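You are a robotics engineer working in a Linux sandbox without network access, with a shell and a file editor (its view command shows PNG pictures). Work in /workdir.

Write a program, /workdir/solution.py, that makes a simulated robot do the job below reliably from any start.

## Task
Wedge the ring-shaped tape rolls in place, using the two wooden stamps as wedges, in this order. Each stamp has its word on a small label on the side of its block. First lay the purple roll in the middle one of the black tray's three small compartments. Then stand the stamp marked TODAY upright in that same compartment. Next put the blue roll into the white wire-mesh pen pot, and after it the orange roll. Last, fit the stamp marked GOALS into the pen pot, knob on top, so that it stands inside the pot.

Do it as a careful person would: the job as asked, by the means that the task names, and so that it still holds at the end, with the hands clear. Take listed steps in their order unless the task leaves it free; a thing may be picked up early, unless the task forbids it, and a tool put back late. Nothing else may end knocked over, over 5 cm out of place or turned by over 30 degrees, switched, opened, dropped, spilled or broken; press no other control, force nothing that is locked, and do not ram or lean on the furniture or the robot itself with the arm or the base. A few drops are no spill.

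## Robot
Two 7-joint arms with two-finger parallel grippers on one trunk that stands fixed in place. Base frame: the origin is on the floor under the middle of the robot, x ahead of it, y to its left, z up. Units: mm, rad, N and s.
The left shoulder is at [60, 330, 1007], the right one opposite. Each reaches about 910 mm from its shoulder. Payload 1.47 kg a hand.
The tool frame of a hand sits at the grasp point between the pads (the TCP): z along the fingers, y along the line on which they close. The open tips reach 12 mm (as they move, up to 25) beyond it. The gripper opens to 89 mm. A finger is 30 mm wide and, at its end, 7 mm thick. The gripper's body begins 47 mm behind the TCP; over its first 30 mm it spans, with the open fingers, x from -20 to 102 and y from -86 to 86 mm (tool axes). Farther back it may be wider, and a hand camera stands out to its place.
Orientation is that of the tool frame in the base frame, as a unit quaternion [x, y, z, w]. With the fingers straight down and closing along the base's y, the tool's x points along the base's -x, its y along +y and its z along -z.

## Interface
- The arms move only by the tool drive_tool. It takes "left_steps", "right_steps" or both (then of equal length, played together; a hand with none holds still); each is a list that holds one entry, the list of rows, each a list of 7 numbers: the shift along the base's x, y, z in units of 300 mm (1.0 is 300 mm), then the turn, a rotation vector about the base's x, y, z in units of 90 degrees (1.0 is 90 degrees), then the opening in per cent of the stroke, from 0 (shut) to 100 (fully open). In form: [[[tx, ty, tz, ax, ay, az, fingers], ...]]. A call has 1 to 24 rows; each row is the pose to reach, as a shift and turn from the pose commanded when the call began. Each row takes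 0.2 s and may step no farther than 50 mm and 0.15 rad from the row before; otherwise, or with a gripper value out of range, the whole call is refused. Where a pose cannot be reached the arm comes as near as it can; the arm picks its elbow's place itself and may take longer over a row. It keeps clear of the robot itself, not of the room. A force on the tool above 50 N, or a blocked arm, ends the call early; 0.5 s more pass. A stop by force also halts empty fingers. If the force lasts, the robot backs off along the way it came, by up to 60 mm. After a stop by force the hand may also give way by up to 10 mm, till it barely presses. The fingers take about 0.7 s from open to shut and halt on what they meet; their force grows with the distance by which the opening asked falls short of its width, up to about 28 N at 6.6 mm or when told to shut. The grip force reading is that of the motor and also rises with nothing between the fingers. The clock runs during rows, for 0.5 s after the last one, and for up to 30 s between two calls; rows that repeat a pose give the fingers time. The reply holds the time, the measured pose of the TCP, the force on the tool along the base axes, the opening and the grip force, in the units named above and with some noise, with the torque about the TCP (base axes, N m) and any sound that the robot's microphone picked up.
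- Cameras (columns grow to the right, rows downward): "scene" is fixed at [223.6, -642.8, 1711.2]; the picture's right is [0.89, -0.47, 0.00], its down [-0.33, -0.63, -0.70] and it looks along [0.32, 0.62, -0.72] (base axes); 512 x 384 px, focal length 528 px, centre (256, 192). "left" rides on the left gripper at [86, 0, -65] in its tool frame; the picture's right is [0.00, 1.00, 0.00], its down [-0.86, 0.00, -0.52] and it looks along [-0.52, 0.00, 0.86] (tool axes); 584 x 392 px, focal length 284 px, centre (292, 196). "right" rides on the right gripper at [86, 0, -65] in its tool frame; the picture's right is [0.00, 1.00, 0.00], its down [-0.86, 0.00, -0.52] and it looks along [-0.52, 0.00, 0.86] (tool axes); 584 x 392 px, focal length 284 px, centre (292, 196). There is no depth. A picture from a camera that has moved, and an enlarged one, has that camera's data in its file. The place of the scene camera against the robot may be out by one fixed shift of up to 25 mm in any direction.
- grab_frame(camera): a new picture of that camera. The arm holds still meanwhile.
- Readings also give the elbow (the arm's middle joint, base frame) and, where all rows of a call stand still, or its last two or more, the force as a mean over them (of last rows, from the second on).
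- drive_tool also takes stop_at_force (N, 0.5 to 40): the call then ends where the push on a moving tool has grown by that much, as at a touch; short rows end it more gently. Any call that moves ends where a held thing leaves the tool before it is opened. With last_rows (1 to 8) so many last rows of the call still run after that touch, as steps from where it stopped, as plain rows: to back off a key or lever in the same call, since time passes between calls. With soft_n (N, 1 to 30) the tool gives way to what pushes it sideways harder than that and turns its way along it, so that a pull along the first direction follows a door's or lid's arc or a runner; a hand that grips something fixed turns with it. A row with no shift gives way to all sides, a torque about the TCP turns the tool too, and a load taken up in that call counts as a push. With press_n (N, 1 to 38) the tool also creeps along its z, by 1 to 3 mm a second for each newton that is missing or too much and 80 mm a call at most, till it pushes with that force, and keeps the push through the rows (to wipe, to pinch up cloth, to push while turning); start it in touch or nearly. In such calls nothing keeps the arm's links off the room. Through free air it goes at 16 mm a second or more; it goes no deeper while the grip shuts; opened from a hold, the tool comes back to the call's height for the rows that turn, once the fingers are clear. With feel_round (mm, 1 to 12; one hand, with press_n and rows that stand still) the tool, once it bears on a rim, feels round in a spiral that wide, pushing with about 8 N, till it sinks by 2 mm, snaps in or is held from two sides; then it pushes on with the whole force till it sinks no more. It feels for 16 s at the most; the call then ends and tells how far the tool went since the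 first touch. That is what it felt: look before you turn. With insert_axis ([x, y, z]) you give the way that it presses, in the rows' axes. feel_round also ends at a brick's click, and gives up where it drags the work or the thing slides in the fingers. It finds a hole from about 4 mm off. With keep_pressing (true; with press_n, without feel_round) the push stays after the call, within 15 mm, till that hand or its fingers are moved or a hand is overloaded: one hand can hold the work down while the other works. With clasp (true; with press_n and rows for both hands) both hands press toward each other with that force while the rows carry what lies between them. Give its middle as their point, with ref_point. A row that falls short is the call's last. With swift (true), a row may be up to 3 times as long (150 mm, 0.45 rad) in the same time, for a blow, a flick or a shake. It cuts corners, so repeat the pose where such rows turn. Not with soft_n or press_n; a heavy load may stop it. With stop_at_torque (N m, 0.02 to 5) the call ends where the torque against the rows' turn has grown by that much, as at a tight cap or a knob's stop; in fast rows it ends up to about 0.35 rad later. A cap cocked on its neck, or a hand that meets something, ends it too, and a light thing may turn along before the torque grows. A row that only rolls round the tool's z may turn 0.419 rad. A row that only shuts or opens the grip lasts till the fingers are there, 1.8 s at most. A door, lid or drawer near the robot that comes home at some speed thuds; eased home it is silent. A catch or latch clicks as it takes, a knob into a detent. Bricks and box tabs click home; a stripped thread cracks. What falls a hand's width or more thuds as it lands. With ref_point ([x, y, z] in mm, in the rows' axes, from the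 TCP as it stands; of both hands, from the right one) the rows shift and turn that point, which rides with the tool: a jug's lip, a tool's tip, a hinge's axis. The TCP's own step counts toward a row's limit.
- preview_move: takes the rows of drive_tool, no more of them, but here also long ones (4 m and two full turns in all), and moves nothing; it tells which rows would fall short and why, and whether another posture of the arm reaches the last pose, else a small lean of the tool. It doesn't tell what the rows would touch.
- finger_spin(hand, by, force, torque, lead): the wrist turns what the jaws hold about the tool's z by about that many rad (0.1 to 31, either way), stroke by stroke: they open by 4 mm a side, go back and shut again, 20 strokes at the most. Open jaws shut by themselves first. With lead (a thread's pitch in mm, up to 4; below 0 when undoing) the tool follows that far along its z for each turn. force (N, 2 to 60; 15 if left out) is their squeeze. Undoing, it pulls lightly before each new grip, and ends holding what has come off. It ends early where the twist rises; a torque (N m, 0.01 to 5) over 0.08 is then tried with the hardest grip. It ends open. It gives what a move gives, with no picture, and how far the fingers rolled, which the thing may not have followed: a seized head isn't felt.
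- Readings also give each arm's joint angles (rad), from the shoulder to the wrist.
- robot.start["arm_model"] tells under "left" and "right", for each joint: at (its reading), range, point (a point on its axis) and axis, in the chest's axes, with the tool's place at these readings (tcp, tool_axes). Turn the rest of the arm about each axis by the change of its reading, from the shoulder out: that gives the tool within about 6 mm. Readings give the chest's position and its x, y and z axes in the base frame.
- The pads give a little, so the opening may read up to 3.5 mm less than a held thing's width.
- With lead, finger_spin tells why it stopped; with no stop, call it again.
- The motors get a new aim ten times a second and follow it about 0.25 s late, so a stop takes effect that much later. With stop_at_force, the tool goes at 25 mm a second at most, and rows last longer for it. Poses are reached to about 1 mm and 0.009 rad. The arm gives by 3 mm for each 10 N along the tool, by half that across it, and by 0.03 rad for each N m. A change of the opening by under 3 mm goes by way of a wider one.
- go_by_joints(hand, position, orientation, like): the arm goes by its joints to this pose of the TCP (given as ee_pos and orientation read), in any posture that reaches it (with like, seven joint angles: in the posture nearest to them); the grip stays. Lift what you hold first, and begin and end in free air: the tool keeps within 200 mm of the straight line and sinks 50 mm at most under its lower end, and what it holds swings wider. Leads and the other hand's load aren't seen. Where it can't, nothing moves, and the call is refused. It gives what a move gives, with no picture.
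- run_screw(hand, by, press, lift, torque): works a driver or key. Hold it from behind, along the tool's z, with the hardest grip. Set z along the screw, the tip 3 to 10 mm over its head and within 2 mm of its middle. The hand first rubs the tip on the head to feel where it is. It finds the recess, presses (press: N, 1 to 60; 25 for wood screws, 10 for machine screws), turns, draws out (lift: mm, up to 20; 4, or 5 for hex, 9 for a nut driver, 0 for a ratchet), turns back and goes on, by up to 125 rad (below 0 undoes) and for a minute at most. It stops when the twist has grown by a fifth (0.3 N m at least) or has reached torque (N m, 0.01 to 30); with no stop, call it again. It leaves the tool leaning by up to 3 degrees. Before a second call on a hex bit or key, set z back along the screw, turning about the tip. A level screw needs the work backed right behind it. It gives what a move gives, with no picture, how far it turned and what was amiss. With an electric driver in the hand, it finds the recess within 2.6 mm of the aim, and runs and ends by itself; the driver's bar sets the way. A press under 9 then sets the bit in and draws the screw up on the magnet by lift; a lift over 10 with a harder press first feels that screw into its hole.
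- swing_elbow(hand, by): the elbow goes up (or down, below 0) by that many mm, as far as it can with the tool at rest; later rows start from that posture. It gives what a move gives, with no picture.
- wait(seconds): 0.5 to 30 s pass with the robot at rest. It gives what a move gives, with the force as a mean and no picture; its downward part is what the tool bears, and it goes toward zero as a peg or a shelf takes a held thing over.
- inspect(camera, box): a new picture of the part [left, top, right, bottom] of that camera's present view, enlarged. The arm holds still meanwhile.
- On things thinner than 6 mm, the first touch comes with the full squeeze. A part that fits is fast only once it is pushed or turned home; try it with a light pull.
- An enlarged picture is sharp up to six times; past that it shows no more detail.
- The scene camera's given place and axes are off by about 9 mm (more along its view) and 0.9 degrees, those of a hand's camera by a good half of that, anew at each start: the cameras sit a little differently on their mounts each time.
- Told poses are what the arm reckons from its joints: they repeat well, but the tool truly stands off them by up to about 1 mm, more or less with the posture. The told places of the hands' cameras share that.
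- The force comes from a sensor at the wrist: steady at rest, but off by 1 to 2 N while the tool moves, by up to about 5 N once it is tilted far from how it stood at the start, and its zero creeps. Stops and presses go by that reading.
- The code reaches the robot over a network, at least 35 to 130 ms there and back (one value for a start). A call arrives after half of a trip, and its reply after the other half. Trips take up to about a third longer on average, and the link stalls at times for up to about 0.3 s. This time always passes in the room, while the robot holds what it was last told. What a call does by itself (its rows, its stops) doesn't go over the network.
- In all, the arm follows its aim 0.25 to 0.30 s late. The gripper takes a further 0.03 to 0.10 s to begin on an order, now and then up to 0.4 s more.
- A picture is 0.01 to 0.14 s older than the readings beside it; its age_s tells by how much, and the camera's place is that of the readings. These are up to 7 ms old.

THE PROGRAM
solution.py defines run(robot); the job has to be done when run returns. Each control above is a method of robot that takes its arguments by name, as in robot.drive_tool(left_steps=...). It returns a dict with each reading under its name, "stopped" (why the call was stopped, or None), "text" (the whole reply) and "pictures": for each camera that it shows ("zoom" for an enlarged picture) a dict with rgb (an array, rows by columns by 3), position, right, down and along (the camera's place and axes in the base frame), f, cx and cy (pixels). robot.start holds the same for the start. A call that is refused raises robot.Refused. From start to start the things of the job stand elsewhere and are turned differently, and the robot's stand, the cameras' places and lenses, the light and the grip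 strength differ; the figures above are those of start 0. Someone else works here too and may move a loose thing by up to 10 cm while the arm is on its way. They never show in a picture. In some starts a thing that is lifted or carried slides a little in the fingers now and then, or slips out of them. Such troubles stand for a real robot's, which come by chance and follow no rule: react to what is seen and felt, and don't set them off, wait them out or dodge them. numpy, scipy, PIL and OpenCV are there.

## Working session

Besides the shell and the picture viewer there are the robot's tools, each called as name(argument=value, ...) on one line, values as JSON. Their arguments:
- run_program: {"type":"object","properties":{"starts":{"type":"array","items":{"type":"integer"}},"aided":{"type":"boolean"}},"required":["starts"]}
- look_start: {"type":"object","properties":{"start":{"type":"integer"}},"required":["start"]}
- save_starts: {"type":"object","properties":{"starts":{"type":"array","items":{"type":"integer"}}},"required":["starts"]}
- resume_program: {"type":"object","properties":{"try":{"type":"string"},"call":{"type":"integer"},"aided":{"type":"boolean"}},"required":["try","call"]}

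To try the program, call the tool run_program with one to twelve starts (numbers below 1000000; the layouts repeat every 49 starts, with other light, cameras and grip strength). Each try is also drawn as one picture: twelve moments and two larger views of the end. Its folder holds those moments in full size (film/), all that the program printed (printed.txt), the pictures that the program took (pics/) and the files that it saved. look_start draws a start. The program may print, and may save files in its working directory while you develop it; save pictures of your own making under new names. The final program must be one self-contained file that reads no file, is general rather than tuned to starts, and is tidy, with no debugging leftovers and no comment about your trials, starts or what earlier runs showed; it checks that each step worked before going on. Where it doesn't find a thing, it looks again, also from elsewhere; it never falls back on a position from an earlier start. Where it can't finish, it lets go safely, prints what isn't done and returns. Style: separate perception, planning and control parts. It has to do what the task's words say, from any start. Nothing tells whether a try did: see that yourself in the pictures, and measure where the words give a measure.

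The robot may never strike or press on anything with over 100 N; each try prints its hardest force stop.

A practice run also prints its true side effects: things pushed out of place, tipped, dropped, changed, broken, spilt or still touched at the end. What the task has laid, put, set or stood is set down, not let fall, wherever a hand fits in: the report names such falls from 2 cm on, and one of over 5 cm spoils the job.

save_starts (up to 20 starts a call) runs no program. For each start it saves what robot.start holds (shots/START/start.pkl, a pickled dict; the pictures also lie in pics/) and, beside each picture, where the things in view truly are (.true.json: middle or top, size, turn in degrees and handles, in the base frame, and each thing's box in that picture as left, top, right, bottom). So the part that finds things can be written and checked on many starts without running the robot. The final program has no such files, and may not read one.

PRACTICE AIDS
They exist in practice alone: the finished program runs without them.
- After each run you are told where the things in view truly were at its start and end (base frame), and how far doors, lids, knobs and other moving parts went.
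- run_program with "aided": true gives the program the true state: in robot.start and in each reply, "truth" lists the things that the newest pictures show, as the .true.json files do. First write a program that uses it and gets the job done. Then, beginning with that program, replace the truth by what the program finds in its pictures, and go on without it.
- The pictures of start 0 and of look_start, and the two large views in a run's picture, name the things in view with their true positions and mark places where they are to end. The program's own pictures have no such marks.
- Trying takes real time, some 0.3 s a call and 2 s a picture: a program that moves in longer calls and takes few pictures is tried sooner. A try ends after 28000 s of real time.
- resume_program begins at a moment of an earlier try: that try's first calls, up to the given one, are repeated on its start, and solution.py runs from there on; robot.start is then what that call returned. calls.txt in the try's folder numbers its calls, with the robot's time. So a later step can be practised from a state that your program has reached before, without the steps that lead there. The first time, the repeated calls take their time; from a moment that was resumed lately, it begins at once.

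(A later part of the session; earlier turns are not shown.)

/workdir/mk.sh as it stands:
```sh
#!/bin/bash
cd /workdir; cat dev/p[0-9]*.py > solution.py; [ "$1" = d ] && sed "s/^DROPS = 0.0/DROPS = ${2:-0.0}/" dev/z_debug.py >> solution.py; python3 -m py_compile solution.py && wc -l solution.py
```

```bash
cd /workdir && sed -n 1,290p dev/p5_plan.py
```

```text
# ======================================================================================
# Planning: reach and clearance
# ======================================================================================

class ArmModel:
    """The kinematics of one arm, for many poses at a time."""

    SPAN = 645.0                                     # from shoulder to wrist, a little short of full stretch

    def __init__(self, start, hand):
        model = start["arm_model"][hand]
        chest = pose(start["chest position"], np.transpose(start["chest axes"]))
        self.readings, self.limits = np.array(model["at"]), np.array(model["range"]) + [0.15, -0.15]
        self.limits[4], self.limits[5, 0] = (-2.3, 2.3), 0.18
        self.points, self.axes = apply(chest, model["point"]), unit(np.array(model["axis"]) @ chest[:3, :3].T)
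        self.tool = chest @ pose(model["tcp"], Rotation.from_matrix(np.transpose(model["tool_axes"])).as_matrix())
        self.shoulder = self.points[0]

    def forward(self, angles):
        """Tool poses, and a point and the axis of each joint, for rows of joint angles."""
        rotations, shifts = np.tile(np.eye(3), (len(angles), 1, 1)), np.zeros((len(angles), 3))
        points, axes = [], []
        for point, axis, change in zip(self.points, self.axes, (angles - self.readings).T):
            points.append(rotations @ point + shifts)
            axes.append(rotations @ axis)
            cross, change = np.cross(np.eye(3), axis), change[:, None, None]
            rotations = rotations @ (np.eye(3) + np.sin(change) * cross + (1 - np.cos(change)) * (cross @ cross))
            shifts = points[-1] - rotations @ point
        tools = np.concatenate([rotations, shifts[..., None]], 2) @ self.tool
        return tools, np.stack(points, 1), np.stack(axes, 1)

    def solve(self, tools):
        """Joint angles for each pose, and how awkward they are (infinite: out of reach).

        The elbow is up and the wrist always bent the same way: where it comes straight, the arm may flip over.
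        """
        outward = tools[:, :3, 3] - 150.0 * tools[:, :3, 2] - self.shoulder
        azimuth = np.arctan2(outward[:, 1], outward[:, 0])
        twist = wrapped(np.arctan2(tools[:, 0, 1], -tools[:, 1, 1]) - azimuth, 2 * np.pi)
        angles = np.tile([0.0, 0.3, 0.0, 1.4, 0.0, 1.1, 0.0], (len(tools), 1))
        angles[:, 0], angles[:, 6] = azimuth * self.axes[0, 2], -twist * self.axes[0, 2]
        for _ in range(18):
            reached, points, axes = self.forward(angles)
            error = np.hstack([(tools[:, :3, 3] - reached[:, :, 3]) / 300.0,
                               np.cross(reached[:, :, :3], tools[:, :3, :3], axis=1).sum(2) / 2])
            motions = np.concatenate([np.cross(axes, reached[:, None, :, 3] - points) / 300.0, axes], 2)
            motions[:, 2] = 0.0
            normal = motions.transpose(0, 2, 1) @ motions + 1e-4 * np.eye(6)
            step = (motions @ np.linalg.solve(normal, error[..., None]))[..., 0]
            step *= 0.4 / np.maximum(np.abs(step).max(1, keepdims=True), 0.4)
            angles = np.clip(angles + step, *self.limits.T)
        span = np.linalg.norm(points[:, 5] - self.shoulder, axis=1)
        roll, bend, spin = angles[:, 4:].T
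        effort = ((np.maximum(span - 605.0, 0.0) / 30.0) ** 2 + (np.maximum(0.5 - bend, 0.0) / 0.2) ** 2
                  + (roll / 1.4) ** 2 + (spin / 2.0) ** 4)
        facing_right_way = np.einsum("nij,nij->n", reached[:, :, :3], tools[:, :3, :3]) > 2.9
        return angles, np.where((np.abs(error).max(1) < 0.003) & facing_right_way & (span < self.SPAN), effort, np.inf)

    def within_reach(self, tools):
        """The poses, each drawn toward the shoulder as far as it takes to reach it."""
        tools, beyond = tools.copy(), np.arange(len(tools))
        for _ in range(12):
            wrists = tools[beyond, :3, 3] - 247.0 * tools[beyond, :3, 2] - self.shoulder
            far = ~np.isfinite(self.solve(tools[beyond])[1]) & (np.linalg.norm(wrists, axis=1) > self.SPAN - 60.0)
            beyond = beyond[far]
            if not len(beyond):
                break
            tools[beyond, :2, 3] -= 8.0 * unit(wrists[far, :2])
        return tools


BODY_BOXES = (((-20, -52, -77), (20, 52, -47)), ((-37, -52, -150), (37, 52, -77)), ((-55, -25, -125), (-37, 25, -90)),
              ((20, -25, -90), (75, 25, -60)), ((70, -46, -95), (102, 46, -47)), ((-44, -44, -290), (44, 44, -150)))
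ASLANT = 0.33                                        # the steepest slope of the line on which the fingers close


def hand_points(opening):
    """Points on the fingers, the gripper's body, its camera and the wrist, in the tool frame."""
    spacings = itertools.cycle((3.8, 9.0, 5.0, 9.0, 13.0, 18.0))
    points = [box_wires(low, high, spacing) for (low, high), spacing in zip(finger_boxes(opening), spacings)]
    return np.vstack(points + [box_wires(low, high, 18.0) for low, high in BODY_BOXES])


def clearances(scene, tools, points, ignoring):
    """For each tool pose, the least distance of the points from the job's things, the clutter and the desk."""
    result = np.zeros((3, len(tools)))
    for first in range(0, len(tools), 200):
        part = tools[first:first + 200].astype(np.float32)
        world = points.astype(np.float32) @ part[:, :3, :3].transpose(0, 2, 1) + part[:, None, :3, 3]
        gaps = scene.clearance(world, ignoring), scene.desk.clearance(world), world[..., 2] - scene.desk.height
        result[:, first:first + 200] = np.min(gaps, 2)
    return result


def separation(start, tools):
    """The level distance of poses from one pose, and about the angle between their axes."""
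    alike = np.einsum("ij,...ij->...", start[:3, :3], tools[..., :3, :3])
    return np.linalg.norm(tools[..., :2, 3] - start[:2, 3], axis=-1), np.sqrt(np.maximum(3.0 - alike, 0.0))


def travel_costs(start, tools):
    """A slight preference for poses near the present one."""
    way, angle = separation(start, tools)
    return 0.25 * angle + 0.1 * np.sqrt(way / 20.0)


def setback_costs(scene, tools):
    """A strong dislike of poses like those at which something went wrong before."""
    costs = np.zeros(len(tools))
    for setback in scene.setbacks:
        way, angle = separation(setback, tools)
        costs += 4.0 * (way + 60.0 * angle < 35.0)
    return costs


def working_costs(scene, model, tools, lift, openings, ignoring):
    """The cost of working at each tool pose and of rising from it; infinite where that can't be done."""
    shape, tools = tools.shape[:-2], tools.reshape(-1, 4, 4)
    _, first, spread = np.unique(tools.reshape(-1, 16).round(2) + 0.0, axis=0, return_index=True, return_inverse=True)
    tools, lift = tools[first], np.broadcast_to(lift, shape).ravel()[first]
    leans = np.degrees(np.arccos(np.clip(-tools[:, 2, 2], -1.0, 1.0)))
    costs = np.where((leans < 75.0) & (np.abs(tools[:, 2, 1]) < ASLANT), (leans / 50.0) ** 2, np.inf)
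    for rise in (0.0, 1.0):
        able = np.isfinite(costs)
        costs[able] += model.solve(shifted(tools, np.outer(rise * lift, UP))[able])[1] / 2
    able = np.isfinite(costs)
    things, clutter, desk = np.min([clearances(scene, tools[able], hand_points(opening), ignoring)
                                    for opening in openings], 0)
    costs[able] += (np.where((things > 1.0) & (desk > 1.5), 5.0 * np.exp(-things / 3.0), np.inf)
                    + 3.0 * np.exp(-np.maximum(clutter, 0.0) / 8.0) + 0.1 * np.maximum(-clutter, 0.0))
    return (costs + setback_costs(scene, tools))[spread.ravel()].reshape(shape)


def sweep(model, start, goal):
    """Poses from start to goal that swing about the shoulder, with the wrist unwinding on the way."""
    ends = []
    for tool in (start, goal):
        outward = tool[:3, 3] - model.shoulder
        azimuth, yaw = heading(outward), heading([-tool[1, 1], tool[0, 1]])
        ends.append([azimuth, np.hypot(*outward[:2]), outward[2], wrapped(yaw - azimuth),
                     *turn_between(pose(rotation=hand_axes(0.0, 0.0)), pose(rotation=yawed(-yaw)) @ tool)])
    change = np.abs(np.subtract(*ends))
    count = int(max(change[0] / 2.0, change[1] / 25.0, change[3] / 6.0, change[4:].max() / 0.1)) + 2
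    return np.array([pose(model.shoulder + yawed(azimuth) @ [radius, 0.0, height],
                          yawed(azimuth + twist) @ turn(lean) @ hand_axes(0.0, 0.0))
                     for azimuth, radius, height, twist, *lean in np.linspace(*ends, count)])


def cheapest_lanes(points, tolls):
    """The cheapest way through points given by station and lane, from the first middle lane to the last."""
    lanes = np.arange(points.shape[1])
    totals, origins = np.where(lanes == len(lanes) // 2, 0.0, np.inf), []
    for before, here, toll in zip(points, points[1:], tolls[1:]):
        lengths = np.hypot(np.linalg.norm(here[:, None] - before, axis=2), 10.0)
        options = np.where(np.abs(lanes[:, None] - lanes) <= 3, totals + lengths * toll[:, None], np.inf)
        totals = options.min(1)
        origins.append(options.argmin(1))
    way = [len(lanes) // 2]
    for origin in origins[::-1]:
        way.append(origin[way[-1]])
    return way[::-1]


def plan_route(scene, arm, goal, wary_of=(), headroom=24.0):
    """Poses that lead an arm to a goal, over everything on the way.

    An empty hand stays higher than any thing of the job could stand.  A load is carried low, and over bare desk
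    away from its edge where a small detour allows that.
    """
    across, desk = sweep(arm.model, arm.pose, goal), scene.desk
    skyline = scene.skyline(arm.carried(), wary_of) + headroom
    if not arm.held:
        skyline = np.maximum(skyline, desk.height + Pot.HEIGHT + 20.0)
    world = arm.points() @ across[:, :3, :3].transpose(0, 2, 1) + across[:, None, :3, 3]
    lanes = []
    for aside in np.outer(np.linspace(-260.0, 260.0, 53), unit(np.cross(UP, goal[:3, 3] - arm.pose[:3, 3]))):
        rise = np.max(skyline[desk.grid.index(world + aside)] - world[..., 2], 1)
        lanes.append(shifted(across, aside + np.outer(rise if arm.held else np.maximum(rise, 0.0), UP)))
    nodes = np.stack(lanes, 1)
    tolls = 1.0 + np.minimum(arm.model.solve(nodes.reshape(-1, 4, 4))[1], 30.0).reshape(nodes.shape[:2])
    if arm.held:
        loads = (nodes @ arm.load.pose)[..., :3, 3]
        under = desk.grid.index(loads)
        tolls += (loads[..., 2] + skyline[under] - 2 * desk.height) / 40.0 + 8.0 * np.exp(-desk.inland[under] / 50.0)
    route = nodes[np.arange(len(nodes)), cheapest_lanes(nodes[..., :3, 3], tolls)]
    heights = np.maximum(route[:, 2, 3], np.r_[arm.pose[2, 3], np.zeros(len(route) - 2), goal[2, 3]])
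    way = np.cumsum(np.r_[0.0, np.linalg.norm(np.diff(route[:, :2, 3], axis=0), axis=1)])
    route[:, 2, 3] = np.max(heights - 0.7 * np.abs(way[:, None] - way), 1)
    return np.concatenate([arm.model.within_reach(route), [goal]])


def plan_viewpoint(scene, arm, target, directions, ranges, ignoring=()):
    """The cost and tool pose of the best view of a point from one of the given directions."""
    outward = heading(target - arm.model.shoulder)
    axes = [hand_axes(outward + yaw, lean) for yaw in range(-120, 121, 30) for lean in (-10, 5, 20, 35, 50)]
    tools, costs = [], []
    for rank, (direction, far) in enumerate(itertools.product(directions, ranges)):
        sight = target + np.outer(np.linspace(30.0, far, 20), direction)
        hidden = min(scene.clearance(sight, ignoring).min(), scene.desk.clearance(sight).min() + 10.0) < 6.0
        for rotation in axes:
            right, down, along = -direction @ rotation @ arm.camera.seat[:3, :3]
            if abs(right) < 0.55 * along and -0.45 * along < down < 0.05 * along:
                tools.append(pose(sight[-1] - rotation @ arm.camera.seat[:3, 3], rotation))
                costs.append(0.04 * rank + 6.0 * hidden + 1.0 - along)
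    if not tools:
        return np.inf, None
    tools = np.array(tools)
    costs = np.array(costs) + arm.model.solve(tools)[1] + travel_costs(arm.pose, tools) + setback_costs(scene, tools)
    able = np.isfinite(costs)
    costs[able] += np.where(clearances(scene, tools[able], arm.points(), arm.carried()).min(0) > 30.0, 0.0, np.inf)
    return costs.min(), tools[costs.argmin()]


def sight_lines(azimuths, elevations):
    return [yawed(azimuth) @ [np.cos(np.radians(up)), 0.0, np.sin(np.radians(up))]
            for azimuth in azimuths for up in elevations]


# ======================================================================================
# Planning: goals and grasps
# ======================================================================================

class Goal:
    """Where a thing is to go.  targets() gives the thing's possible poses there, and a cost for each."""

    container = None
    by_touch = True                                  # the thing is lowered until it bears on something
    leeway = 3.0                                     # how far above its target it may come to bear

    def __init__(self, scene):
        self.scene = scene

    def frame(self):
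        return self.scene.things[self.container].pose

    def rim(self):
        """The height that the thing has to pass over."""
        return self.frame()[2, 3] + SHAPES[self.container].HEIGHT

    def entry(self, targets):
        """The poses above the targets in which the thing is well clear of the rim."""
        return shifted(targets, np.maximum(self.rim() + 12.0 - targets[..., 2:3, 3], 15.0) * UP)

    def ways_in(self, target):
        """Series of poses, any one of which leads the thing from its entry past the rim."""
        return [[shifted(self.entry(target), -UP * way) for way in (6.0, 9.0)]]

    def shove(self, target):
        """A level shift to make just before the thing is set down."""
        return np.zeros(3)


class InCell(Goal):
    container = "tray"

    def frame(self):
        return super().frame() @ pose(Tray.CELL)

    def rim(self):
        return self.frame()[2, 3] + Tray.HEIGHT - Tray.FLOOR

    def contains(self, thing):
        x, y, z = apply(inverse(self.frame()), thing.pose[:3, 3])
        return abs(x) < Tray.CELL_END - 8.0 and abs(y) < 22.0 and abs(z) < 4.0 and tilt(thing.pose) < 8.0

    def roll_offset(self):
        return apply(inverse(self.frame()), self.scene.things["purple"].middle)[0]


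class RollInCell(InCell):
    """Flat at one end of the compartment, which leaves room for the stamp."""

    def targets(self):
        offsets = ((19.0, 0.0), (16.0, 0.1), (13.0, 0.7), (11.0, 2.0))
        options = [(target, cost) for side in (-1, 1) for offset, cost in offsets
                   for target in spun(self.frame() @ pose((side * offset, 0.0, 0.0)))]
        return map(np.array, zip(*options))

    def is_met(self, thing):
        return self.contains(thing) and abs(self.roll_offset()) > 9.0


class StampInCell(InCell):
    """Across the compartment in the gap beside the roll, and then up against the roll."""

    def targets(self):
        offset = self.roll_offset()
        middle = (offset - np.sign(offset) * (Roll.RADIUS + Tray.CELL_END)) / 2
```

```bash
cd /workdir && sed -n 290,560p dev/p5_plan.py; ./mk.sh d 0.0
```

```text
        middle = (offset - np.sign(offset) * (Roll.RADIUS + Tray.CELL_END)) / 2
        return np.array([self.frame() @ pose((middle, 0.0, 0.0), yawed(yaw)) for yaw in (90, -90)]), np.zeros(2)

    def shove(self, target):
        snug = np.sign(self.roll_offset()) * (Tray.CELL_END - 2 * Roll.RADIUS - Stamp.HALF[1] - 1.5)
        return self.frame()[:3, 0] * (snug - apply(inverse(self.frame()), target[:3, 3])[0])

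    def is_met(self, thing):
        return self.contains(thing)


class InPot(Goal):
    container = "pot"

    def pile(self):
        """Height of what the pot holds so far."""
        return Pot.FLOOR + sum(SHAPES[name].height for name in self.scene.contents["pot"] if name in SHAPES)


class RollInPot(InPot):
    """Level in the pot's mouth, over the roll that lies there, as deep as the fingers go without touching."""

    by_touch = False

    def targets(self):
        below = [apply(inverse(self.frame()), self.scene.things[name].middle) for name in self.scene.contents["pot"]]
        aside = below[-1][:2] * min(1.0, 10.0 / max(np.linalg.norm(below[-1][:2]), 1.0)) if below else (0.0, 0.0)
        options = [(target, 0.08 * (20.0 - depth)) for depth in (-3.0, 0.0, 3.0, 6.0, 9.0, 12.0, 16.0, 20.0)
                   for target in spun(self.frame() @ pose((*aside, Pot.HEIGHT - depth)))]
        return map(np.array, zip(*options))

    def is_met(self, thing):
        return distance(thing.pose, self.frame()) < Pot.INNER and thing.middle[2] < self.rim()


class StampInPot(InPot):
    """Upright on the rolls, in the middle of the pot."""

    leeway = 45.0

    def targets(self):
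        targets = spun(self.frame() @ pose(UP * self.pile()))
        return targets, np.zeros(len(targets))

    def ways_in(self, target):
        """The block barely passes the rim: one end dips in and finds the wall, then the other end follows."""
        mouth = shifted(target, UP * (self.rim() - target[2, 3]))
        stages = ((-3.5, 10.0, 9.0), (-3.5, -1.5, 9.0), (1.0, -1.5, 9.0), (-0.3, -12.0, 7.0), (0.0, -16.0, 0.0))
        return [[mouth @ pose((end * along, 0.0, up), turn([0.0, end * np.radians(dip), 0.0]))
                 for along, up, dip in stages] for end in (-1, 1)]

    def is_met(self, thing):
        return (distance(thing.pose, self.frame()) < 25.0 and thing.pose[2, 3] < self.rim() - Stamp.SHOULDER
                and tilt(thing.pose) < 28.0)


class OnDesk(Goal):
    """At rest on a free spot, to be taken up anew."""

    leeway = 30.0

    def __init__(self, scene, kind, rest):
        super().__init__(scene)
        self.kind, self.rest = kind, rest

    def frame(self):
        return self.rest

    def rim(self):
        """A toppled thing may have swung down in the fingers."""
        return self.rest[2, 3] + (15.0 if tilt(self.rest) < 30.0 else SHAPES[self.kind].height - 20.0)

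    def targets(self):
        targets = [target for target in spun(self.rest)
                   if abs(Thing(self.kind, target).lowest - self.scene.desk.height) < 2.0]
        return np.array(targets), np.zeros(len(targets))


LEANS = (0.0, 10.0, 20.0, 28.0, 36.0, 44.0, 52.0, 58.0, 64.0)
TOPPLED_LEANS = (-45.0, -30.0, -15.0, 72.0, 90.0, 110.0)     # further ones for a thing that is not upright
PLAYS = ((15.0, 0.0), (7.0, 5.0))                    # how much wider than the thing the fingers open, and its cost
RELEASE_PLAY = 4.0
RELAY_COST = 3.5                                     # of setting a thing down on the way


@dataclass
class Grasps:
    """Tool poses in a thing's frame that share one opening, with a cost for each."""

    width: float
    play: float
    tools: np.ndarray
    costs: np.ndarray


def grasp_on(point, yaw, lean, width, from_edge, from_tip):
    """The tool pose whose pads meet a point at these distances from their lower edge and their tip."""
    axes = hand_axes(yaw, lean)
    return pose(point - axes @ [(from_edge - 15.0) * np.copysign(1.0, lean), 0.0, fingertip(width) - from_tip], axes)


def usual_grasps(thing):
    """Across a roll's width or round a stamp's knob, with the fingers closing level to the thing."""
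    shape, upright, options = thing.shape, tilt(thing.pose) < 10.0, []
    for lean in LEANS if upright else LEANS + TOPPLED_LEANS:
        if isinstance(shape, Roll):
            # Across the roll's width, with the pads' lowest corner that far below its top.
            ahead = np.copysign(np.clip(3.0 / max(np.tan(np.radians(abs(lean))), 1e-3), 2.5, 15.0), lean)
            for bite in sorted({min(bite, shape.height - 2.5) for bite in (7.5, 10.5, 14.0)}):
                corner = np.array([-ahead, 0.0, shape.height - bite])
                options.append((grasp_on(corner, 0.0, lean, shape.width, 0.0, 0.0), (8.0 / bite) ** 2))
        else:
            holds = [(15.0, 19.0, 0.0), (15.0, 13.0, 0.6), (11.0, 10.0, 1.4), (7.0, 7.0, 2.8)]
            holds += [] if upright else [(18.0, 10.0, 1.4), (21.0, 8.5, 2.2)]
            for yaw, (from_edge, from_tip, risk) in itertools.product(range(0, 360, 15), holds):
                options.append((grasp_on(shape.middle, yaw, lean, shape.width, from_edge, from_tip), risk))
    tools, costs = map(np.array, zip(*options))
    return [Grasps(shape.width, play, tools, costs + cost) for play, cost in PLAYS]


def pinch_grasps(thing):
    """Any way to pinch a toppled thing from above, in which the fingers touch it only where they close on it."""
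    for (width, axes, points), (play, cost) in itertools.product(thing.shape.pinches(thing.pose[2, :3]), PLAYS):
        tools, costs = [], []
        for closing, point, side, lean, from_tip in itertools.product(
                np.array(axes) @ thing.pose[:3, :3].T, apply(thing.pose, points), (-1, 1), (-15, 5, 25, 45), (6.0, 11.0)):
            if abs(closing[2]) < ASLANT:
                upright = hand_axes(heading(side * closing) + 90.0, lean)
                rotation = turn(np.cross(upright[:, 1], side * closing)) @ upright
                tools.append(pose(point - rotation[:, 2] * (fingertip(width) - from_tip), rotation))
                costs.append(cost + 12.0 / from_tip)
        stages = [(width + 3.0, 0.0)] + [(width + play, rise) for rise in (0.0, 10.0, 22.0, 36.0)]
        free = np.array([all(thing.gaps(apply(tool, hand_points(opening)) + UP * rise).min() > 0.3
                             for opening, rise in stages) for tool in tools], bool)
        if free.any():
            yield Grasps(width, play, inverse(thing.pose) @ np.array(tools)[free], np.array(costs)[free])


def approach_lift(thing):
    """How far above a grasp the fingers are clear of the thing."""
    return 45.0 if tilt(thing.pose) < 30.0 else 55.0


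def picking_costs(scene, arm, name, thing, grasps):
    """For each grasp, the cost and tool pose of the best way to take the thing by it."""
    tools = thing.guises()[None] @ grasps.tools[:, None]
    openings = grasps.width, grasps.width + grasps.play
    costs = working_costs(scene, arm.model, tools, approach_lift(thing), openings, [name]) + travel_costs(arm.pose, tools)
    return grasps.costs + costs.min(1), tools[np.arange(len(tools)), costs.argmin(1)]


def placing_costs(scene, arm, name, goal, grasps, width):
    """The cost of bringing a thing to each target of its goal by each grasp, and those targets."""
    targets, preference = goal.targets()
    tools = targets[None] @ grasps[:, None]
    lifts = (goal.entry(targets) - targets)[:, 2, 3]
    costs = working_costs(scene, arm.model, tools, lifts, (width + RELEASE_PLAY,), [name]) + preference
    return costs + (travel_costs(arm.pose, tools) if arm.held else 0.0), targets


@dataclass
class Transfer:
    cost: float = np.inf
    arm: object = None
    goal: Goal = None
    tool: np.ndarray = None                          # where the thing is gripped
    grasp: np.ndarray = None                         # the same in the thing's frame
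    width: float = 0.0
    play: float = 0.0


def best_transfer(scene, arms, name, thing, goal, choices=None):
    """The cheapest way for one arm to take a thing to a goal in one grasp."""
    best = Transfer()
    for grasps, arm in itertools.product(choices or usual_grasps(thing), arms):
        if grasps.costs.min() + 2.0 < best.cost:
            costs, tools = picking_costs(scene, arm, name, thing, grasps)
            able = costs < best.cost
            costs[able] += placing_costs(scene, arm, name, goal, grasps.tools[able], grasps.width)[0].min(1)
            if costs.min() < best.cost:
                index = costs.argmin()
                best = Transfer(costs[index], arm, goal, tools[index], grasps.tools[index], grasps.width, grasps.play)
    return best


def plan_way_in(arm, goal, target):
    """The tool poses that lead the held thing past the rim, by the way that suits the arm best."""
    ways = [np.array(way) @ inverse(arm.load.pose) for way in goal.ways_in(target)]
    return min(ways, key=lambda tools: np.minimum(arm.model.solve(tools)[1], 20.0).sum())


def free_spots(scene, arms, name, count):
    """Bare places on the desk, well apart, that lie handy for all these arms."""
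    points = scene.desk.grid.points(scene.desk.height + 2.0)[::2, ::2].reshape(-1, 3)
    room = np.minimum(scene.clearance(points, [name]), scene.desk.clearance(points) + 10.0)
    inland = scene.desk.inland[scene.desk.grid.index(points)]
    free = (room > 48.0) & (inland > 50.0) & ~scene.in_tray(points)
    costs = np.where(free, 6.0 * np.exp(-inland / 50.0) - room / 20.0, np.inf)
    for arm in arms:
        reach = np.linalg.norm(points[:, :2] - arm.model.shoulder[:2], axis=1)
        costs += (np.maximum(reach - 620.0, 0.0) / 80.0) ** 2 + (np.maximum(400.0 - reach, 0.0) / 80.0) ** 2
    costs += np.linalg.norm(points[:, :2] - scene.things[name].middle[:2], axis=1) / 600.0
    spots = []
    while len(spots) < count and np.isfinite(costs).any():
        spots.append(pose((*points[costs.argmin(), :2], scene.desk.height)))
        costs[np.linalg.norm(points[:, :2] - spots[-1][:2, 3], axis=1) < 120.0] = np.inf
    return spots


def toppled_rests(thing, spot):
    """Poses on a spot, facing all ways, in which a thing lies as it does now; and those into which it then sinks."""
    for frame in spun(spot, 60.0):
        lying = frame @ thing.shape.lying
        axes = yawed(heading(lying[:, 2]) - heading(thing.pose[:, 2])) @ thing.pose[:3, :3]
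        centre = axes @ thing.shape.flesh.mean(0)
        rest = pose(spot[:3, 3] - [*centre[:2], Thing(thing.kind, pose(rotation=axes)).lowest], axes)
        yield rest, rest if 85.0 < tilt(rest) < 112.0 else lying


def plan_transfer(scene, arms, name, goal):
    """The next transfer of a thing: to its goal, or to a spot from which that is reached better.

    A toppled thing that can't be stood up from where it lies is first laid down in the open, the right way round.
    """
    thing = scene.things[name]

    def cost_from(rest, aim):
        return RELAY_COST + best_transfer(scene, arms, name, Thing(thing.kind, rest), aim).cost

    def by_way_of(rest, onward, choices=None):
        if onward >= best.cost:
            return best
        first = best_transfer(scene, arms, name, thing, OnDesk(scene, thing.kind, rest), choices)
        first.cost += onward
        return first if first.cost < best.cost else best

    best = best_transfer(scene, arms, name, thing, goal)
    spots = free_spots(scene, arms, name, 3) if best.cost > 2.6 * RELAY_COST else []
    costs = [cost_from(spot, goal) for spot in spots]
    for spot, onward in zip(spots, costs):
        best = by_way_of(spot, onward)
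    for spot, onward in zip(spots, costs):
        if tilt(thing.pose) > 10.0 and best.cost > onward + 4.5 * RELAY_COST:
            choices = usual_grasps(thing) + list(pinch_grasps(thing))
            for rest, sunk in toppled_rests(thing, spot):
                best = by_way_of(rest, onward + cost_from(sunk, OnDesk(scene, thing.kind, spot)), choices)
    return best


def plan_drag(scene, arms, name):
    """An arm and two tool poses that drag a roll clear of the tray's walls, by a corner of the shut fingers in its hole."""
    roll, tray = scene.things[name], scene.things["tray"]
    if isinstance(roll.shape, Roll) and scene.in_tray(roll.middle):
        ways = Tray.MIDDLES - apply(inverse(tray.pose), roll.middle)[:2]
        way = tray.pose[:3, :2] @ ways[np.argmin(np.abs(ways) @ [1.0, 10.0])]
        way = unit(way) * (min(np.linalg.norm(way), 30.0) + 6.0)
        hole = apply(min(roll.guises(), key=tilt), UP * (roll.shape.height - 6.0))
        tools = np.array([grasp_on(hole, yaw, lean, 0.0, 0.0, 0.0) for yaw in range(0, 360, 15) for lean in (20, 30, 42)])
        tools = np.stack([tools, shifted(tools, way)], 1)
        costs = np.array([working_costs(scene, arm.model, tools, 50.0, (0.0,), [name]).sum(1) for arm in arms])
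        if np.isfinite(costs).any():
            arm, index = np.unravel_index(costs.argmin(), costs.shape)
            return arms[arm], *tools[index]
    return None
2298 solution.py
```

run_program(starts=[28,29,30,32,33,34,35,36,37,38,39], aided=true)

```text
start 28: the program ran to its end; ended at 126 s after 56 calls; force stops 0; side effects: none; picture: runs/021_start28/film.png
truly, at the start (base frame, mm): washi tape roll middle [470.0, -136.0, 760.0], turned 67.0 degrees; tray top [473.0, 161.0, 754.0], turned 138.0 degrees; rubber stamp middle [439.0, -331.0, 789.0], turned 179.0 degrees; washi tape roll middle [301.0, 357.0, 757.0], turned 93.0 degrees; pen pot middle [674.0, 195.0, 799.0], turned -82.0 degrees; washi tape roll middle [278.0, 483.0, 755.0], turned -150.0 degrees; rubber stamp middle [312.0, -499.0, 789.0], turned -99.0 degrees; pen pot top [674.0, 195.0, 754.0], turned -82.0 degrees; drawer tray middle [424.0, 107.0, 767.0], turned 138.0 degrees; eraser middle [555.0, 400.0, 756.0], turned -102.0 degrees; sticker sheet middle [663.0, -180.0, 807.0], its own corners [[605.0, -173.0, 751.0], [720.0, -189.0, 751.0], [721.0, -185.0, 862.0], [606.0, -170.0, 862.0]], 10% lying open; sticker sheet middle [663.0, -178.0, 805.0], its own corners [[602.0, -171.0, 751.0], [723.0, -187.0, 751.0], [724.0, -185.0, 859.0], [603.0, -169.0, 859.0]], 10% lying open; canvas zip pouch middle [671.0, -155.0, 808.0]; kraft card middle [666.0, -182.0, 807.0], its own corners [[622.0, -178.0, 751.0], [711.0, -189.0, 751.0], [711.0, -185.0, 863.0], [622.0, -174.0, 863.0]], 12% lying open; grey notebook cover middle [671.0, -162.0, 803.0], turned to -0.0 degrees (shut 0.0, open 180.0); grey notebook middle [670.0, -170.0, 802.0], turned 83.0 degrees
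truly, at the end (base frame, mm): washi tape roll middle [486.0, 151.0, 764.0], turned 116.0 degrees; tray top [473.0, 161.0, 754.0], turned 138.0 degrees; rubber stamp middle [439.0, -331.0, 789.0], turned 179.0 degrees; washi tape roll middle [301.0, 357.0, 757.0], turned 93.0 degrees; pen pot middle [674.0, 195.0, 799.0], turned -82.0 degrees; washi tape roll middle [278.0, 483.0, 755.0], turned -150.0 degrees; rubber stamp middle [312.0, -499.0, 789.0], turned -99.0 degrees; pen pot top [674.0, 195.0, 754.0], turned -82.0 degrees; index card middle [498.0, 510.0, 750.0], its own corners [[461.0, 562.0, 750.0], [461.0, 457.0, 750.0], [535.0, 457.0, 750.0], [535.0, 562.0, 750.0]], 100% lying open; pen middle [560.0, -421.0, 760.0], turned -142.0 degrees; eraser middle [555.0, 400.0, 756.0], turned -102.0 degrees; mesh pen pouch middle [582.0, -435.0, 765.0]
truly, parts that move: grey notebook cover turns from 0 (shut) to 180 (open) degrees: -0 at the start, -0 to -0 on the way, -0 at the end; pink sticker book cover turns from 0 (shut) to 180 (open) degrees: -0 at the start, -0 to -0 on the way, -0 at the end; zip pull turns from 0 (shut) to 25 (open) degrees: -5.5 at the start, -5.5 to -5.5 on the way, -5.5 at the end; key ring turns from 0 (shut) to 120 (open) degrees: -3.5 at the start, -3.5 to -3.5 on the way, -3.5 at the end; lobster clasp turns from 0 (shut) to 110 (open) degrees: -1.4 at the start, -1.4 to -1.4 on the way, -1.4 at the end; white memo book cover turns from 0 (shut) to 180 (open) degrees: -0 at the start, -0 to -0 on the way, -0 at the end; yellow notebook cover turns from 0 (shut) to 180 (open) degrees: 0 at the start, 0 to 0 on the way, 0 at the end; flowered planner strap turns from 0 (shut) to 90 (open) degrees: -0 at the start, -0 to -0 on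 the way, -0 at the end
Stopped: the TODAY thing or its place is out of reach
Not done: stand the TODAY stamp in that compartment
Not done: put the blue roll into the pen pot
Not done: put the orange roll into the pen pot
Not done: fit the GOALS stamp into the pen pot

start 29: the program ran to its end; ended at 253 s after 139 calls; force stops 0; side effects: none; picture: runs/021_start29/film.png
truly, at the start (base frame, mm): washi tape roll middle [604.0, -307.0, 760.0], turned 142.0 degrees; tray top [731.0, -59.0, 754.0], turned 83.0 degrees; rubber stamp middle [656.0, -463.0, 789.0], turned -78.0 degrees; washi tape roll middle [569.0, 322.0, 757.0], turned 22.0 degrees; pen pot middle [672.0, 292.0, 799.0], turned -103.0 degrees; washi tape roll middle [490.0, 353.0, 755.0], turned 114.0 degrees; rubber stamp middle [513.0, -308.0, 789.0], turned 85.0 degrees; pen pot top [672.0, 292.0, 754.0], turned -103.0 degrees
truly, at the end (base frame, mm): washi tape roll middle [735.0, -38.0, 764.0], turned -153.0 degrees; tray top [731.0, -59.0, 754.0], turned 83.0 degrees; rubber stamp middle [730.0, -73.0, 793.0], turned -7.0 degrees; washi tape roll middle [671.0, 290.0, 761.0], turned 23.0 degrees; pen pot middle [672.0, 291.0, 799.0], turned -103.0 degrees; washi tape roll middle [671.0, 291.0, 774.0], turned 112.0 degrees; rubber stamp middle [671.0, 292.0, 818.0], turned 104.0 degrees; pen pot top [672.0, 291.0, 754.0], turned -103.0 degrees
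truly, parts that move: pink sticker book cover turns from 0 (shut) to 180 (open) degrees: -0 at the start, -0 to -0 on the way, -0 at the end; white memo book cover turns from 0 (shut) to 180 (open) degrees: -0 at the start, -0 to -0 on the way, -0 at the end; yellow notebook cover turns from 0 (shut) to 180 (open) degrees: 0 at the start, 0 to 0 on the way, 0 at the end; grey notebook cover turns from 0 (shut) to 180 (open) degrees: -0 at the start, -0 to -0 on the way, -0 at the end

start 30: the program ran to its end; ended at 278 s after 147 calls; force stops 0; side effects: none; picture: runs/021_start30/film.png
truly, at the start (base frame, mm): washi tape roll middle [644.0, -232.0, 760.0], turned -161.0 degrees; tray top [778.0, 1.0, 754.0], turned 104.0 degrees; rubber stamp middle [459.0, -436.0, 789.0], turned 80.0 degrees; washi tape roll middle [495.0, 214.0, 757.0], turned 48.0 degrees; pen pot middle [532.0, 313.0, 799.0], turned 137.0 degrees; washi tape roll middle [518.0, 414.0, 755.0], turned 115.0 degrees; rubber stamp middle [517.0, -590.0, 789.0], turned -100.0 degrees; pen pot top [532.0, 313.0, 754.0], turned 137.0 degrees
truly, at the end (base frame, mm): washi tape roll middle [773.0, 25.0, 764.0], turned -154.0 degrees; tray top [778.0, 1.0, 754.0], turned 104.0 degrees; rubber stamp middle [782.0, -10.0, 793.0], turned -166.0 degrees; washi tape roll middle [469.0, 291.0, 761.0], turned 67.0 degrees; pen pot middle [469.0, 292.0, 799.0], turned 141.0 degrees; washi tape roll middle [470.0, 290.0, 774.0], turned 118.0 degrees; rubber stamp middle [469.0, 292.0, 818.0], turned -30.0 degrees; pen pot top [469.0, 292.0, 754.0], turned 141.0 degrees
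truly, parts that move: pink sticker book cover turns from 0 (shut) to 180 (open) degrees: -0 at the start, -0 to -0 on the way, -0 at the end; zip pull turns from 0 (shut) to 25 (open) degrees: -5.5 at the start, -5.5 to -5.5 on the way, -5.5 at the end; key ring turns from 0 (shut) to 120 (open) degrees: -3.5 at the start, -3.5 to -3.5 on the way, -3.5 at the end; white memo book cover turns from 0 (shut) to 180 (open) degrees: -0 at the start, -0 to -0 on the way, -0 at the end; yellow notebook cover turns from 0 (shut) to 180 (open) degrees: 0 at the start, 0 to 0 on the way, 0 at the end; grey notebook cover turns from 0 (shut) to 180 (open) degrees: -0 at the start, -0 to -0 on the way, -0 at the end

start 32: the program ran to its end; ended at 344 s after 163 calls; force stops 0; side effects: none; picture: runs/021_start32/film.png
truly, at the start (base frame, mm): washi tape roll middle [646.0, -228.0, 760.0], turned -154.0 degrees; tray top [502.0, -17.0, 754.0], turned -86.0 degrees; rubber stamp middle [391.0, -328.0, 789.0], turned -112.0 degrees; washi tape roll middle [402.0, 234.0, 757.0], turned -147.0 degrees; pen pot middle [782.0, 118.0, 799.0], turned -148.0 degrees; washi tape roll middle [495.0, 522.0, 755.0], turned 123.0 degrees; rubber stamp middle [540.0, -350.0, 789.0], turned 91.0 degrees; pen pot top [782.0, 118.0, 754.0], turned -148.0 degrees; drawer tray middle [575.0, -12.0, 767.0], turned -86.0 degrees
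truly, at the end (base frame, mm): washi tape roll middle [502.0, -38.0, 764.0], turned -137.0 degrees; tray top [502.0, -17.0, 754.0], turned -86.0 degrees; rubber stamp middle [499.0, -1.0, 793.0], turned -176.0 degrees; washi tape roll middle [780.0, 117.0, 761.0], turned 172.0 degrees; pen pot middle [782.0, 117.0, 799.0], turned -148.0 degrees; washi tape roll middle [780.0, 119.0, 774.0], turned 120.0 degrees; rubber stamp middle [782.0, 119.0, 818.0], turned 109.0 degrees; pen pot top [782.0, 117.0, 754.0], turned -148.0 degrees
truly, parts that move: pink sticker book cover turns from 0 (shut) to 180 (open) degrees: -0 at the start, -0 to -0 on the way, -0 at the end; key ring turns from 0 (shut) to 120 (open) degrees: -3.5 at the start, -3.5 to -3.5 on the way, -3.5 at the end; zip pull turns from 0 (shut) to 25 (open) degrees: -5.5 at the start, -5.5 to -5.5 on the way, -5.5 at the end; lobster clasp turns from 0 (shut) to 110 (open) degrees: -1.4 at the start, -1.4 to -1.4 on the way, -1.4 at the end; white memo book cover turns from 0 (shut) to 180 (open) degrees: -0 at the start, -0 to -0 on the way, -0 at the end; yellow notebook cover turns from 0 (shut) to 180 (open) degrees: 0 at the start, 0 to 0 on the way, 0 at the end

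start 33: the program ran to its end; ended at 263 s after 137 calls; force stops 0; side effects: none; picture: runs/021_start33/film.png
truly, at the start (base frame, mm): washi tape roll middle [707.0, -227.0, 760.0], turned 73.0 degrees; tray top [676.0, 67.0, 754.0], turned 158.0 degrees; rubber stamp middle [557.0, -473.0, 789.0], turned -52.0 degrees; washi tape roll middle [536.0, 267.0, 757.0], turned 147.0 degrees; pen pot middle [639.0, 272.0, 799.0], turned 87.0 degrees; washi tape roll middle [609.0, 516.0, 755.0], turned -19.0 degrees; rubber stamp middle [719.0, -312.0, 789.0], turned 55.0 degrees; pen pot top [639.0, 272.0, 754.0], turned 87.0 degrees
truly, at the end (base frame, mm): washi tape roll middle [654.0, 77.0, 764.0], turned 34.0 degrees; tray top [676.0, 67.0, 754.0], turned 158.0 degrees; rubber stamp middle [688.0, 64.0, 793.0], turned 68.0 degrees; washi tape roll middle [637.0, 273.0, 761.0], turned 124.0 degrees; pen pot middle [637.0, 272.0, 799.0], turned 86.0 degrees; washi tape roll middle [638.0, 274.0, 774.0], turned -20.0 degrees; rubber stamp middle [636.0, 273.0, 818.0], turned 134.0 degrees; pen pot top [637.0, 272.0, 754.0], turned 86.0 degrees
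truly, parts that move: pink sticker book cover turns from 0 (shut) to 180 (open) degrees: -0 at the start, -0 to -0 on the way, -0 at the end; key ring turns from 0 (shut) to 120 (open) degrees: -3.5 at the start, -3.5 to -3.5 on the way, -3.5 at the end; zip pull turns from 0 (shut) to 25 (open) degrees: -5.5 at the start, -5.5 to -5.5 on the way, -5.5 at the end; white memo book cover turns from 0 (shut) to 180 (open) degrees: -0 at the start, -0 to -0 on the way, -0 at the end; yellow notebook cover turns from 0 (shut) to 180 (open) degrees: 0 at the start, 0 to 0 on the way, 0 at the end; grey notebook cover turns from 0 (shut) to 180 (open) degrees: -0 at the start, -0 to -0 on the way, -0 at the end

start 34: the program ran to its end; ended at 330 s after 162 calls; force stops 0; side effects: none; picture: runs/021_start34/film.png
truly, at the start (base frame, mm): washi tape roll middle [541.0, -286.0, 760.0], turned -157.0 degrees; tray top [456.0, -62.0, 754.0], turned -94.0 degrees; rubber stamp middle [400.0, -422.0, 789.0], turned 105.0 degrees; washi tape roll middle [384.0, 210.0, 757.0], turned 89.0 degrees; pen pot middle [772.0, 27.0, 799.0], turned -91.0 degrees; washi tape roll middle [408.0, 359.0, 755.0], turned -161.0 degrees; rubber stamp middle [617.0, -367.0, 789.0], turned -133.0 degrees; pen pot top [772.0, 27.0, 754.0], turned -91.0 degrees; sticker sheet middle [813.0, -329.0, 807.0], its own corners [[755.0, -323.0, 751.0], [870.0, -339.0, 751.0], [871.0, -335.0, 862.0], [756.0, -320.0, 862.0]], 10% lying open; sticker sheet middle [813.0, -328.0, 805.0], its own corners [[752.0, -321.0, 751.0], [873.0, -337.0, 751.0], [874.0, -335.0, 859.0], [753.0, -319.0, 859.0]], 10% lying open; kraft card middle [816.0, -332.0, 807.0], its own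 corners [[772.0, -328.0, 751.0], [861.0, -339.0, 751.0], [861.0, -335.0, 863.0], [772.0, -324.0, 863.0]], 12% lying open; drawer tray middle [529.0, -68.0, 767.0], turned -94.0 degrees; canvas zip pouch middle [821.0, -305.0, 808.0]; grey notebook middle [820.0, -320.0, 802.0], turned 83.0 degrees; pen middle [710.0, -571.0, 760.0], turned -142.0 degrees; grey notebook cover middle [822.0, -312.0, 803.0], turned to -0.0 degrees (shut 0.0, open 180.0)
truly, at the end (base frame, mm): washi tape roll middle [453.0, -86.0, 764.0], turned -95.0 degrees; tray top [456.0, -63.0, 754.0], turned -94.0 degrees; rubber stamp middle [457.0, -51.0, 793.0], turned 176.0 degrees; washi tape roll middle [771.0, 24.0, 761.0], turned 44.0 degrees; pen pot middle [772.0, 26.0, 799.0], turned -91.0 degrees; washi tape roll middle [771.0, 24.0, 774.0], turned 179.0 degrees; rubber stamp middle [773.0, 27.0, 818.0], turned -90.0 degrees; pen pot top [772.0, 26.0, 754.0], turned -91.0 degrees
truly, parts that move: grey notebook cover turns from 0 (shut) to 180 (open) degrees: -0 at the start, -0 to -0 on the way, -0 at the end; pink sticker book cover turns from 0 (shut) to 180 (open) degrees: -0 at the start, -0 to -0 on the way, -0 at the end; zip pull turns from 0 (shut) to 25 (open) degrees: -5.5 at the start, -5.5 to -5.5 on the way, -5.5 at the end; key ring turns from 0 (shut) to 120 (open) degrees: -3.5 at the start, -3.5 to -3.5 on the way, -3.5 at the end; black sticker album cover turns from 0 (shut) to 180 (open) degrees: -0 at the start, -0 to -0 on the way, -0 at the end; white memo book cover turns from 0 (shut) to 180 (open) degrees: -0 at the start, -0 to -0 on the way, -0 at the end; yellow notebook cover turns from 0 (shut) to 180 (open) degrees: 0 at the start, 0 to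 0 on the way, 0 at the end

start 35: the program ran to its end; ended at 353 s after 187 calls; force stops 0; side effects: none; picture: runs/021_start35/film.png
truly, at the start (base frame, mm): washi tape roll middle [737.0, -318.0, 760.0], turned 177.0 degrees; tray top [683.0, -113.0, 754.0], turned 82.0 degrees; rubber stamp middle [586.0, -488.0, 789.0], turned 142.0 degrees; washi tape roll middle [632.0, 182.0, 757.0], turned 164.0 degrees; pen pot middle [584.0, 367.0, 799.0], turned 83.0 degrees; washi tape roll middle [697.0, 237.0, 755.0], turned 164.0 degrees; rubber stamp middle [537.0, -629.0, 789.0], turned 155.0 degrees; pen pot top [584.0, 367.0, 754.0], turned 83.0 degrees
truly, at the end (base frame, mm): washi tape roll middle [679.0, -136.0, 764.0], turned -68.0 degrees; tray top [682.0, -113.0, 754.0], turned 82.0 degrees; rubber stamp middle [688.0, -100.0, 793.0], turned 173.0 degrees; washi tape roll middle [582.0, 370.0, 761.0], turned 164.0 degrees; pen pot middle [585.0, 367.0, 799.0], turned 82.0 degrees; washi tape roll middle [583.0, 370.0, 774.0], turned 157.0 degrees; rubber stamp middle [584.0, 366.0, 818.0], turned 165.0 degrees; pen pot top [585.0, 367.0, 754.0], turned 82.0 degrees
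truly, parts that move: pink sticker book cover turns from 0 (shut) to 180 (open) degrees: -0 at the start, -0 to -0 on the way, -0 at the end; grey notebook cover turns from 0 (shut) to 180 (open) degrees: -0 at the start, -0 to -0 on the way, -0 at the end; yellow notebook cover turns from 0 (shut) to 180 (open) degrees: 0 at the start, 0 to 0 on the way, 0 at the end; black sticker album cover turns from 0 (shut) to 180 (open) degrees: -0 at the start, -0 to -0 on the way, -0 at the end; white memo book cover turns from 0 (shut) to 180 (open) degrees: -0 at the start, -0 to -0 on the way, -0 at the end

start 36: the program ran to its end; ended at 314 s after 141 calls; force stops 0; side effects: none; picture: runs/021_start36/film.png
truly, at the start (base frame, mm): washi tape roll middle [600.0, -240.0, 760.0], turned 63.0 degrees; tray top [854.0, -8.0, 754.0], turned 82.0 degrees; rubber stamp middle [455.0, -388.0, 789.0], turned 69.0 degrees; washi tape roll middle [469.0, 173.0, 757.0], turned 149.0 degrees; pen pot middle [608.0, 332.0, 799.0], turned -5.0 degrees; washi tape roll middle [464.0, 336.0, 755.0], turned 5.0 degrees; rubber stamp middle [460.0, -148.0, 789.0], turned -90.0 degrees; pen pot top [608.0, 332.0, 754.0], turned -5.0 degrees
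truly, at the end (base frame, mm): washi tape roll middle [858.0, 15.0, 764.0], turned 170.0 degrees; tray top [854.0, -8.0, 754.0], turned 82.0 degrees; rubber stamp middle [853.0, -21.0, 793.0], turned 171.0 degrees; pen pot middle [608.0, 331.0, 799.0], turned -4.0 degrees; washi tape roll middle [608.0, 330.0, 774.0], turned 8.0 degrees; rubber stamp middle [608.0, 332.0, 818.0], turned -89.0 degrees; pen pot top [608.0, 331.0, 754.0], turned -4.0 degrees
truly, parts that move: pink sticker book cover turns from 0 (shut) to 180 (open) degrees: -0 at the start, -0 to -0 on the way, -0 at the end; key ring turns from 0 (shut) to 120 (open) degrees: -3.5 at the start, -3.5 to -3.5 on the way, -3.5 at the end; white memo book cover turns from 0 (shut) to 180 (open) degrees: -0 at the start, -0 to -0 on the way, -0 at the end; yellow notebook cover turns from 0 (shut) to 180 (open) degrees: 0 at the start, 0 to 0 on the way, 0 at the end; grey notebook cover turns from 0 (shut) to 180 (open) degrees: -0 at the start, -0 to -0 on the way, -0 at the end

start 37: the program ran to its end; ended at 275 s after 149 calls; force stops 0; side effects: none; picture: runs/021_start37/film.png
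truly, at the start (base frame, mm): washi tape roll middle [699.0, -309.0, 760.0], turned 160.0 degrees; tray top [582.0, -67.0, 754.0], turned -104.0 degrees; rubber stamp middle [776.0, -401.0, 789.0], turned 103.0 degrees; washi tape roll middle [646.0, 289.0, 757.0], turned 140.0 degrees; pen pot middle [682.0, 162.0, 799.0], turned 90.0 degrees; washi tape roll middle [500.0, 385.0, 755.0], turned -100.0 degrees; rubber stamp middle [553.0, -507.0, 789.0], turned 51.0 degrees; pen pot top [682.0, 162.0, 754.0], turned 90.0 degrees
truly, at the end (base frame, mm): washi tape roll middle [585.0, -43.0, 764.0], turned -161.0 degrees; tray top [582.0, -67.0, 754.0], turned -104.0 degrees; rubber stamp middle [578.0, -78.0, 793.0], turned 166.0 degrees; washi tape roll middle [682.0, 161.0, 761.0], turned 138.0 degrees; pen pot middle [682.0, 162.0, 799.0], turned 90.0 degrees; washi tape roll middle [684.0, 161.0, 774.0], turned -106.0 degrees; rubber stamp middle [683.0, 163.0, 818.0], turned 165.0 degrees; pen pot top [682.0, 162.0, 754.0], turned 90.0 degrees
truly, parts that move: yellow notebook cover turns from 0 (shut) to 180 (open) degrees: 0 at the start, 0 to 0 on the way, 0 at the end; grey notebook cover turns from 0 (shut) to 180 (open) degrees: -0 at the start, -0 to -0 on the way, -0 at the end; black sticker album cover turns from 0 (shut) to 180 (open) degrees: -0 at the start, -0 to -0 on the way, -0 at the end; white memo book cover turns from 0 (shut) to 180 (open) degrees: -0 at the start, -0 to -0 on the way, -0 at the end; pink sticker book cover turns from 0 (shut) to 180 (open) degrees: -0 at the start, -0 to -0 on the way, -0 at the end

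start 38: the program ran to its end; ended at 292 s after 147 calls; force stops 0; side effects: none; picture: runs/021_start38/film.png
truly, at the start (base frame, mm): washi tape roll middle [744.0, -328.0, 760.0], turned -168.0 degrees; tray top [693.0, -24.0, 754.0], turned 158.0 degrees; rubber stamp middle [647.0, -402.0, 789.0], turned 69.0 degrees; washi tape roll middle [673.0, 215.0, 757.0], turned -93.0 degrees; pen pot middle [641.0, 391.0, 799.0], turned -101.0 degrees; washi tape roll middle [544.0, 350.0, 755.0], turned -14.0 degrees; rubber stamp middle [599.0, -581.0, 789.0], turned -154.0 degrees; pen pot top [641.0, 391.0, 754.0], turned -101.0 degrees
truly, at the end (base frame, mm): washi tape roll middle [672.0, -15.0, 764.0], turned -115.0 degrees; tray top [693.0, -24.0, 754.0], turned 158.0 degrees; rubber stamp middle [705.0, -28.0, 793.0], turned 69.0 degrees; pen pot middle [641.0, 392.0, 799.0], turned -102.0 degrees; washi tape roll middle [640.0, 392.0, 774.0], turned -7.0 degrees; rubber stamp middle [641.0, 391.0, 818.0], turned -135.0 degrees; pen pot top [641.0, 392.0, 754.0], turned -102.0 degrees
truly, parts that move: pink sticker book cover turns from 0 (shut) to 180 (open) degrees: -0 at the start, -0 to -0 on the way, -0 at the end; grey notebook cover turns from 0 (shut) to 180 (open) degrees: -0 at the start, -0 to -0 on the way, -0 at the end; yellow notebook cover turns from 0 (shut) to 180 (open) degrees: 0 at the start, 0 to 0 on the way, 0 at the end; black sticker album cover turns from 0 (shut) to 180 (open) degrees: -0 at the start, -0 to -0 on the way, -0 at the end; white memo book cover turns from 0 (shut) to 180 (open) degrees: -0 at the start, -0 to -0 on the way, -0 at the end

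start 39: the program ran to its end; ended at 305 s after 156 calls; force stops 0; side effects: none; picture: runs/021_start39/film.png
truly, at the start (base frame, mm): washi tape roll middle [522.0, -182.0, 760.0], turned -148.0 degrees; tray top [467.0, 100.0, 754.0], turned 154.0 degrees; rubber stamp middle [576.0, -274.0, 789.0], turned 111.0 degrees; washi tape roll middle [441.0, 291.0, 757.0], turned -36.0 degrees; pen pot middle [698.0, 213.0, 799.0], turned 78.0 degrees; washi tape roll middle [433.0, 473.0, 755.0], turned -179.0 degrees; rubber stamp middle [322.0, -281.0, 789.0], turned -125.0 degrees; pen pot top [698.0, 213.0, 754.0], turned 78.0 degrees; drawer tray middle [435.0, 34.0, 767.0], turned 154.0 degrees; canvas zip pouch middle [721.0, -205.0, 808.0]; sticker sheet middle [713.0, -230.0, 807.0], its own corners [[655.0, -223.0, 751.0], [770.0, -239.0, 751.0], [771.0, -235.0, 862.0], [656.0, -220.0, 862.0]], 10% lying open; sticker sheet middle [713.0, -228.0, 805.0], its own corners [[652.0, -221.0, 751.0], [773.0, -237.0, 751.0], [774.0, -235.0, 859.0], [653.0, -219.0, 859.0]], 10% lying open; kraft card middle [716.0, -232.0, 807.0], its own corners [[671.0, -228.0, 751.0], [761.0, -239.0, 751.0], [761.0, -235.0, 863.0], [672.0, -224.0, 863.0]], 12% lying open; yellow notebook cover middle [728.0, -199.0, 807.0], turned to 0.0 degrees (shut 0.0, open 180.0); white memo book middle [729.0, -190.0, 803.0], turned -90.0 degrees; grey notebook middle [720.0, -220.0, 802.0], turned 83.0 degrees
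truly, at the end (base frame, mm): washi tape roll middle [486.0, 88.0, 764.0], turned 150.0 degrees; tray top [467.0, 98.0, 754.0], turned 154.0 degrees; rubber stamp middle [454.0, 105.0, 793.0], turned 63.0 degrees; washi tape roll middle [697.0, 211.0, 761.0], turned -34.0 degrees; pen pot middle [698.0, 212.0, 799.0], turned 78.0 degrees; washi tape roll middle [697.0, 210.0, 774.0], turned 171.0 degrees; rubber stamp middle [698.0, 212.0, 818.0], turned -120.0 degrees; index card middle [548.0, 460.0, 750.0], its own corners [[511.0, 512.0, 750.0], [511.0, 407.0, 750.0], [585.0, 407.0, 750.0], [585.0, 512.0, 750.0]], 100% lying open
truly, parts that move: yellow notebook cover turns from 0 (shut) to 180 (open) degrees: 0 at the start, 0 to 0 on the way, 0 at the end; pink sticker book cover turns from 0 (shut) to 180 (open) degrees: -0 at the start, -0 to -0 on the way, -0 at the end; zip pull turns from 0 (shut) to 25 (open) degrees: -5.5 at the start, -5.5 to -5.5 on the way, -5.5 at the end; key ring turns from 0 (shut) to 120 (open) degrees: -3.5 at the start, -3.5 to -3.5 on the way, -3.5 at the end; lobster clasp turns from 0 (shut) to 110 (open) degrees: -1.4 at the start, -1.4 to -1.4 on the way, -1.4 at the end; white memo book cover turns from 0 (shut) to 180 (open) degrees: -0 at the start, -0 to -0 on the way, -0 at the end; flowered planner strap turns from 0 (shut) to 90 (open) degrees: -0 at the start, -0 to -0 on the way, -0 at the end; grey notebook cover turns from 0 (shut) to 180 (open) degrees: -0 at the start, -0 to -0 on the way, -0 at the end
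```

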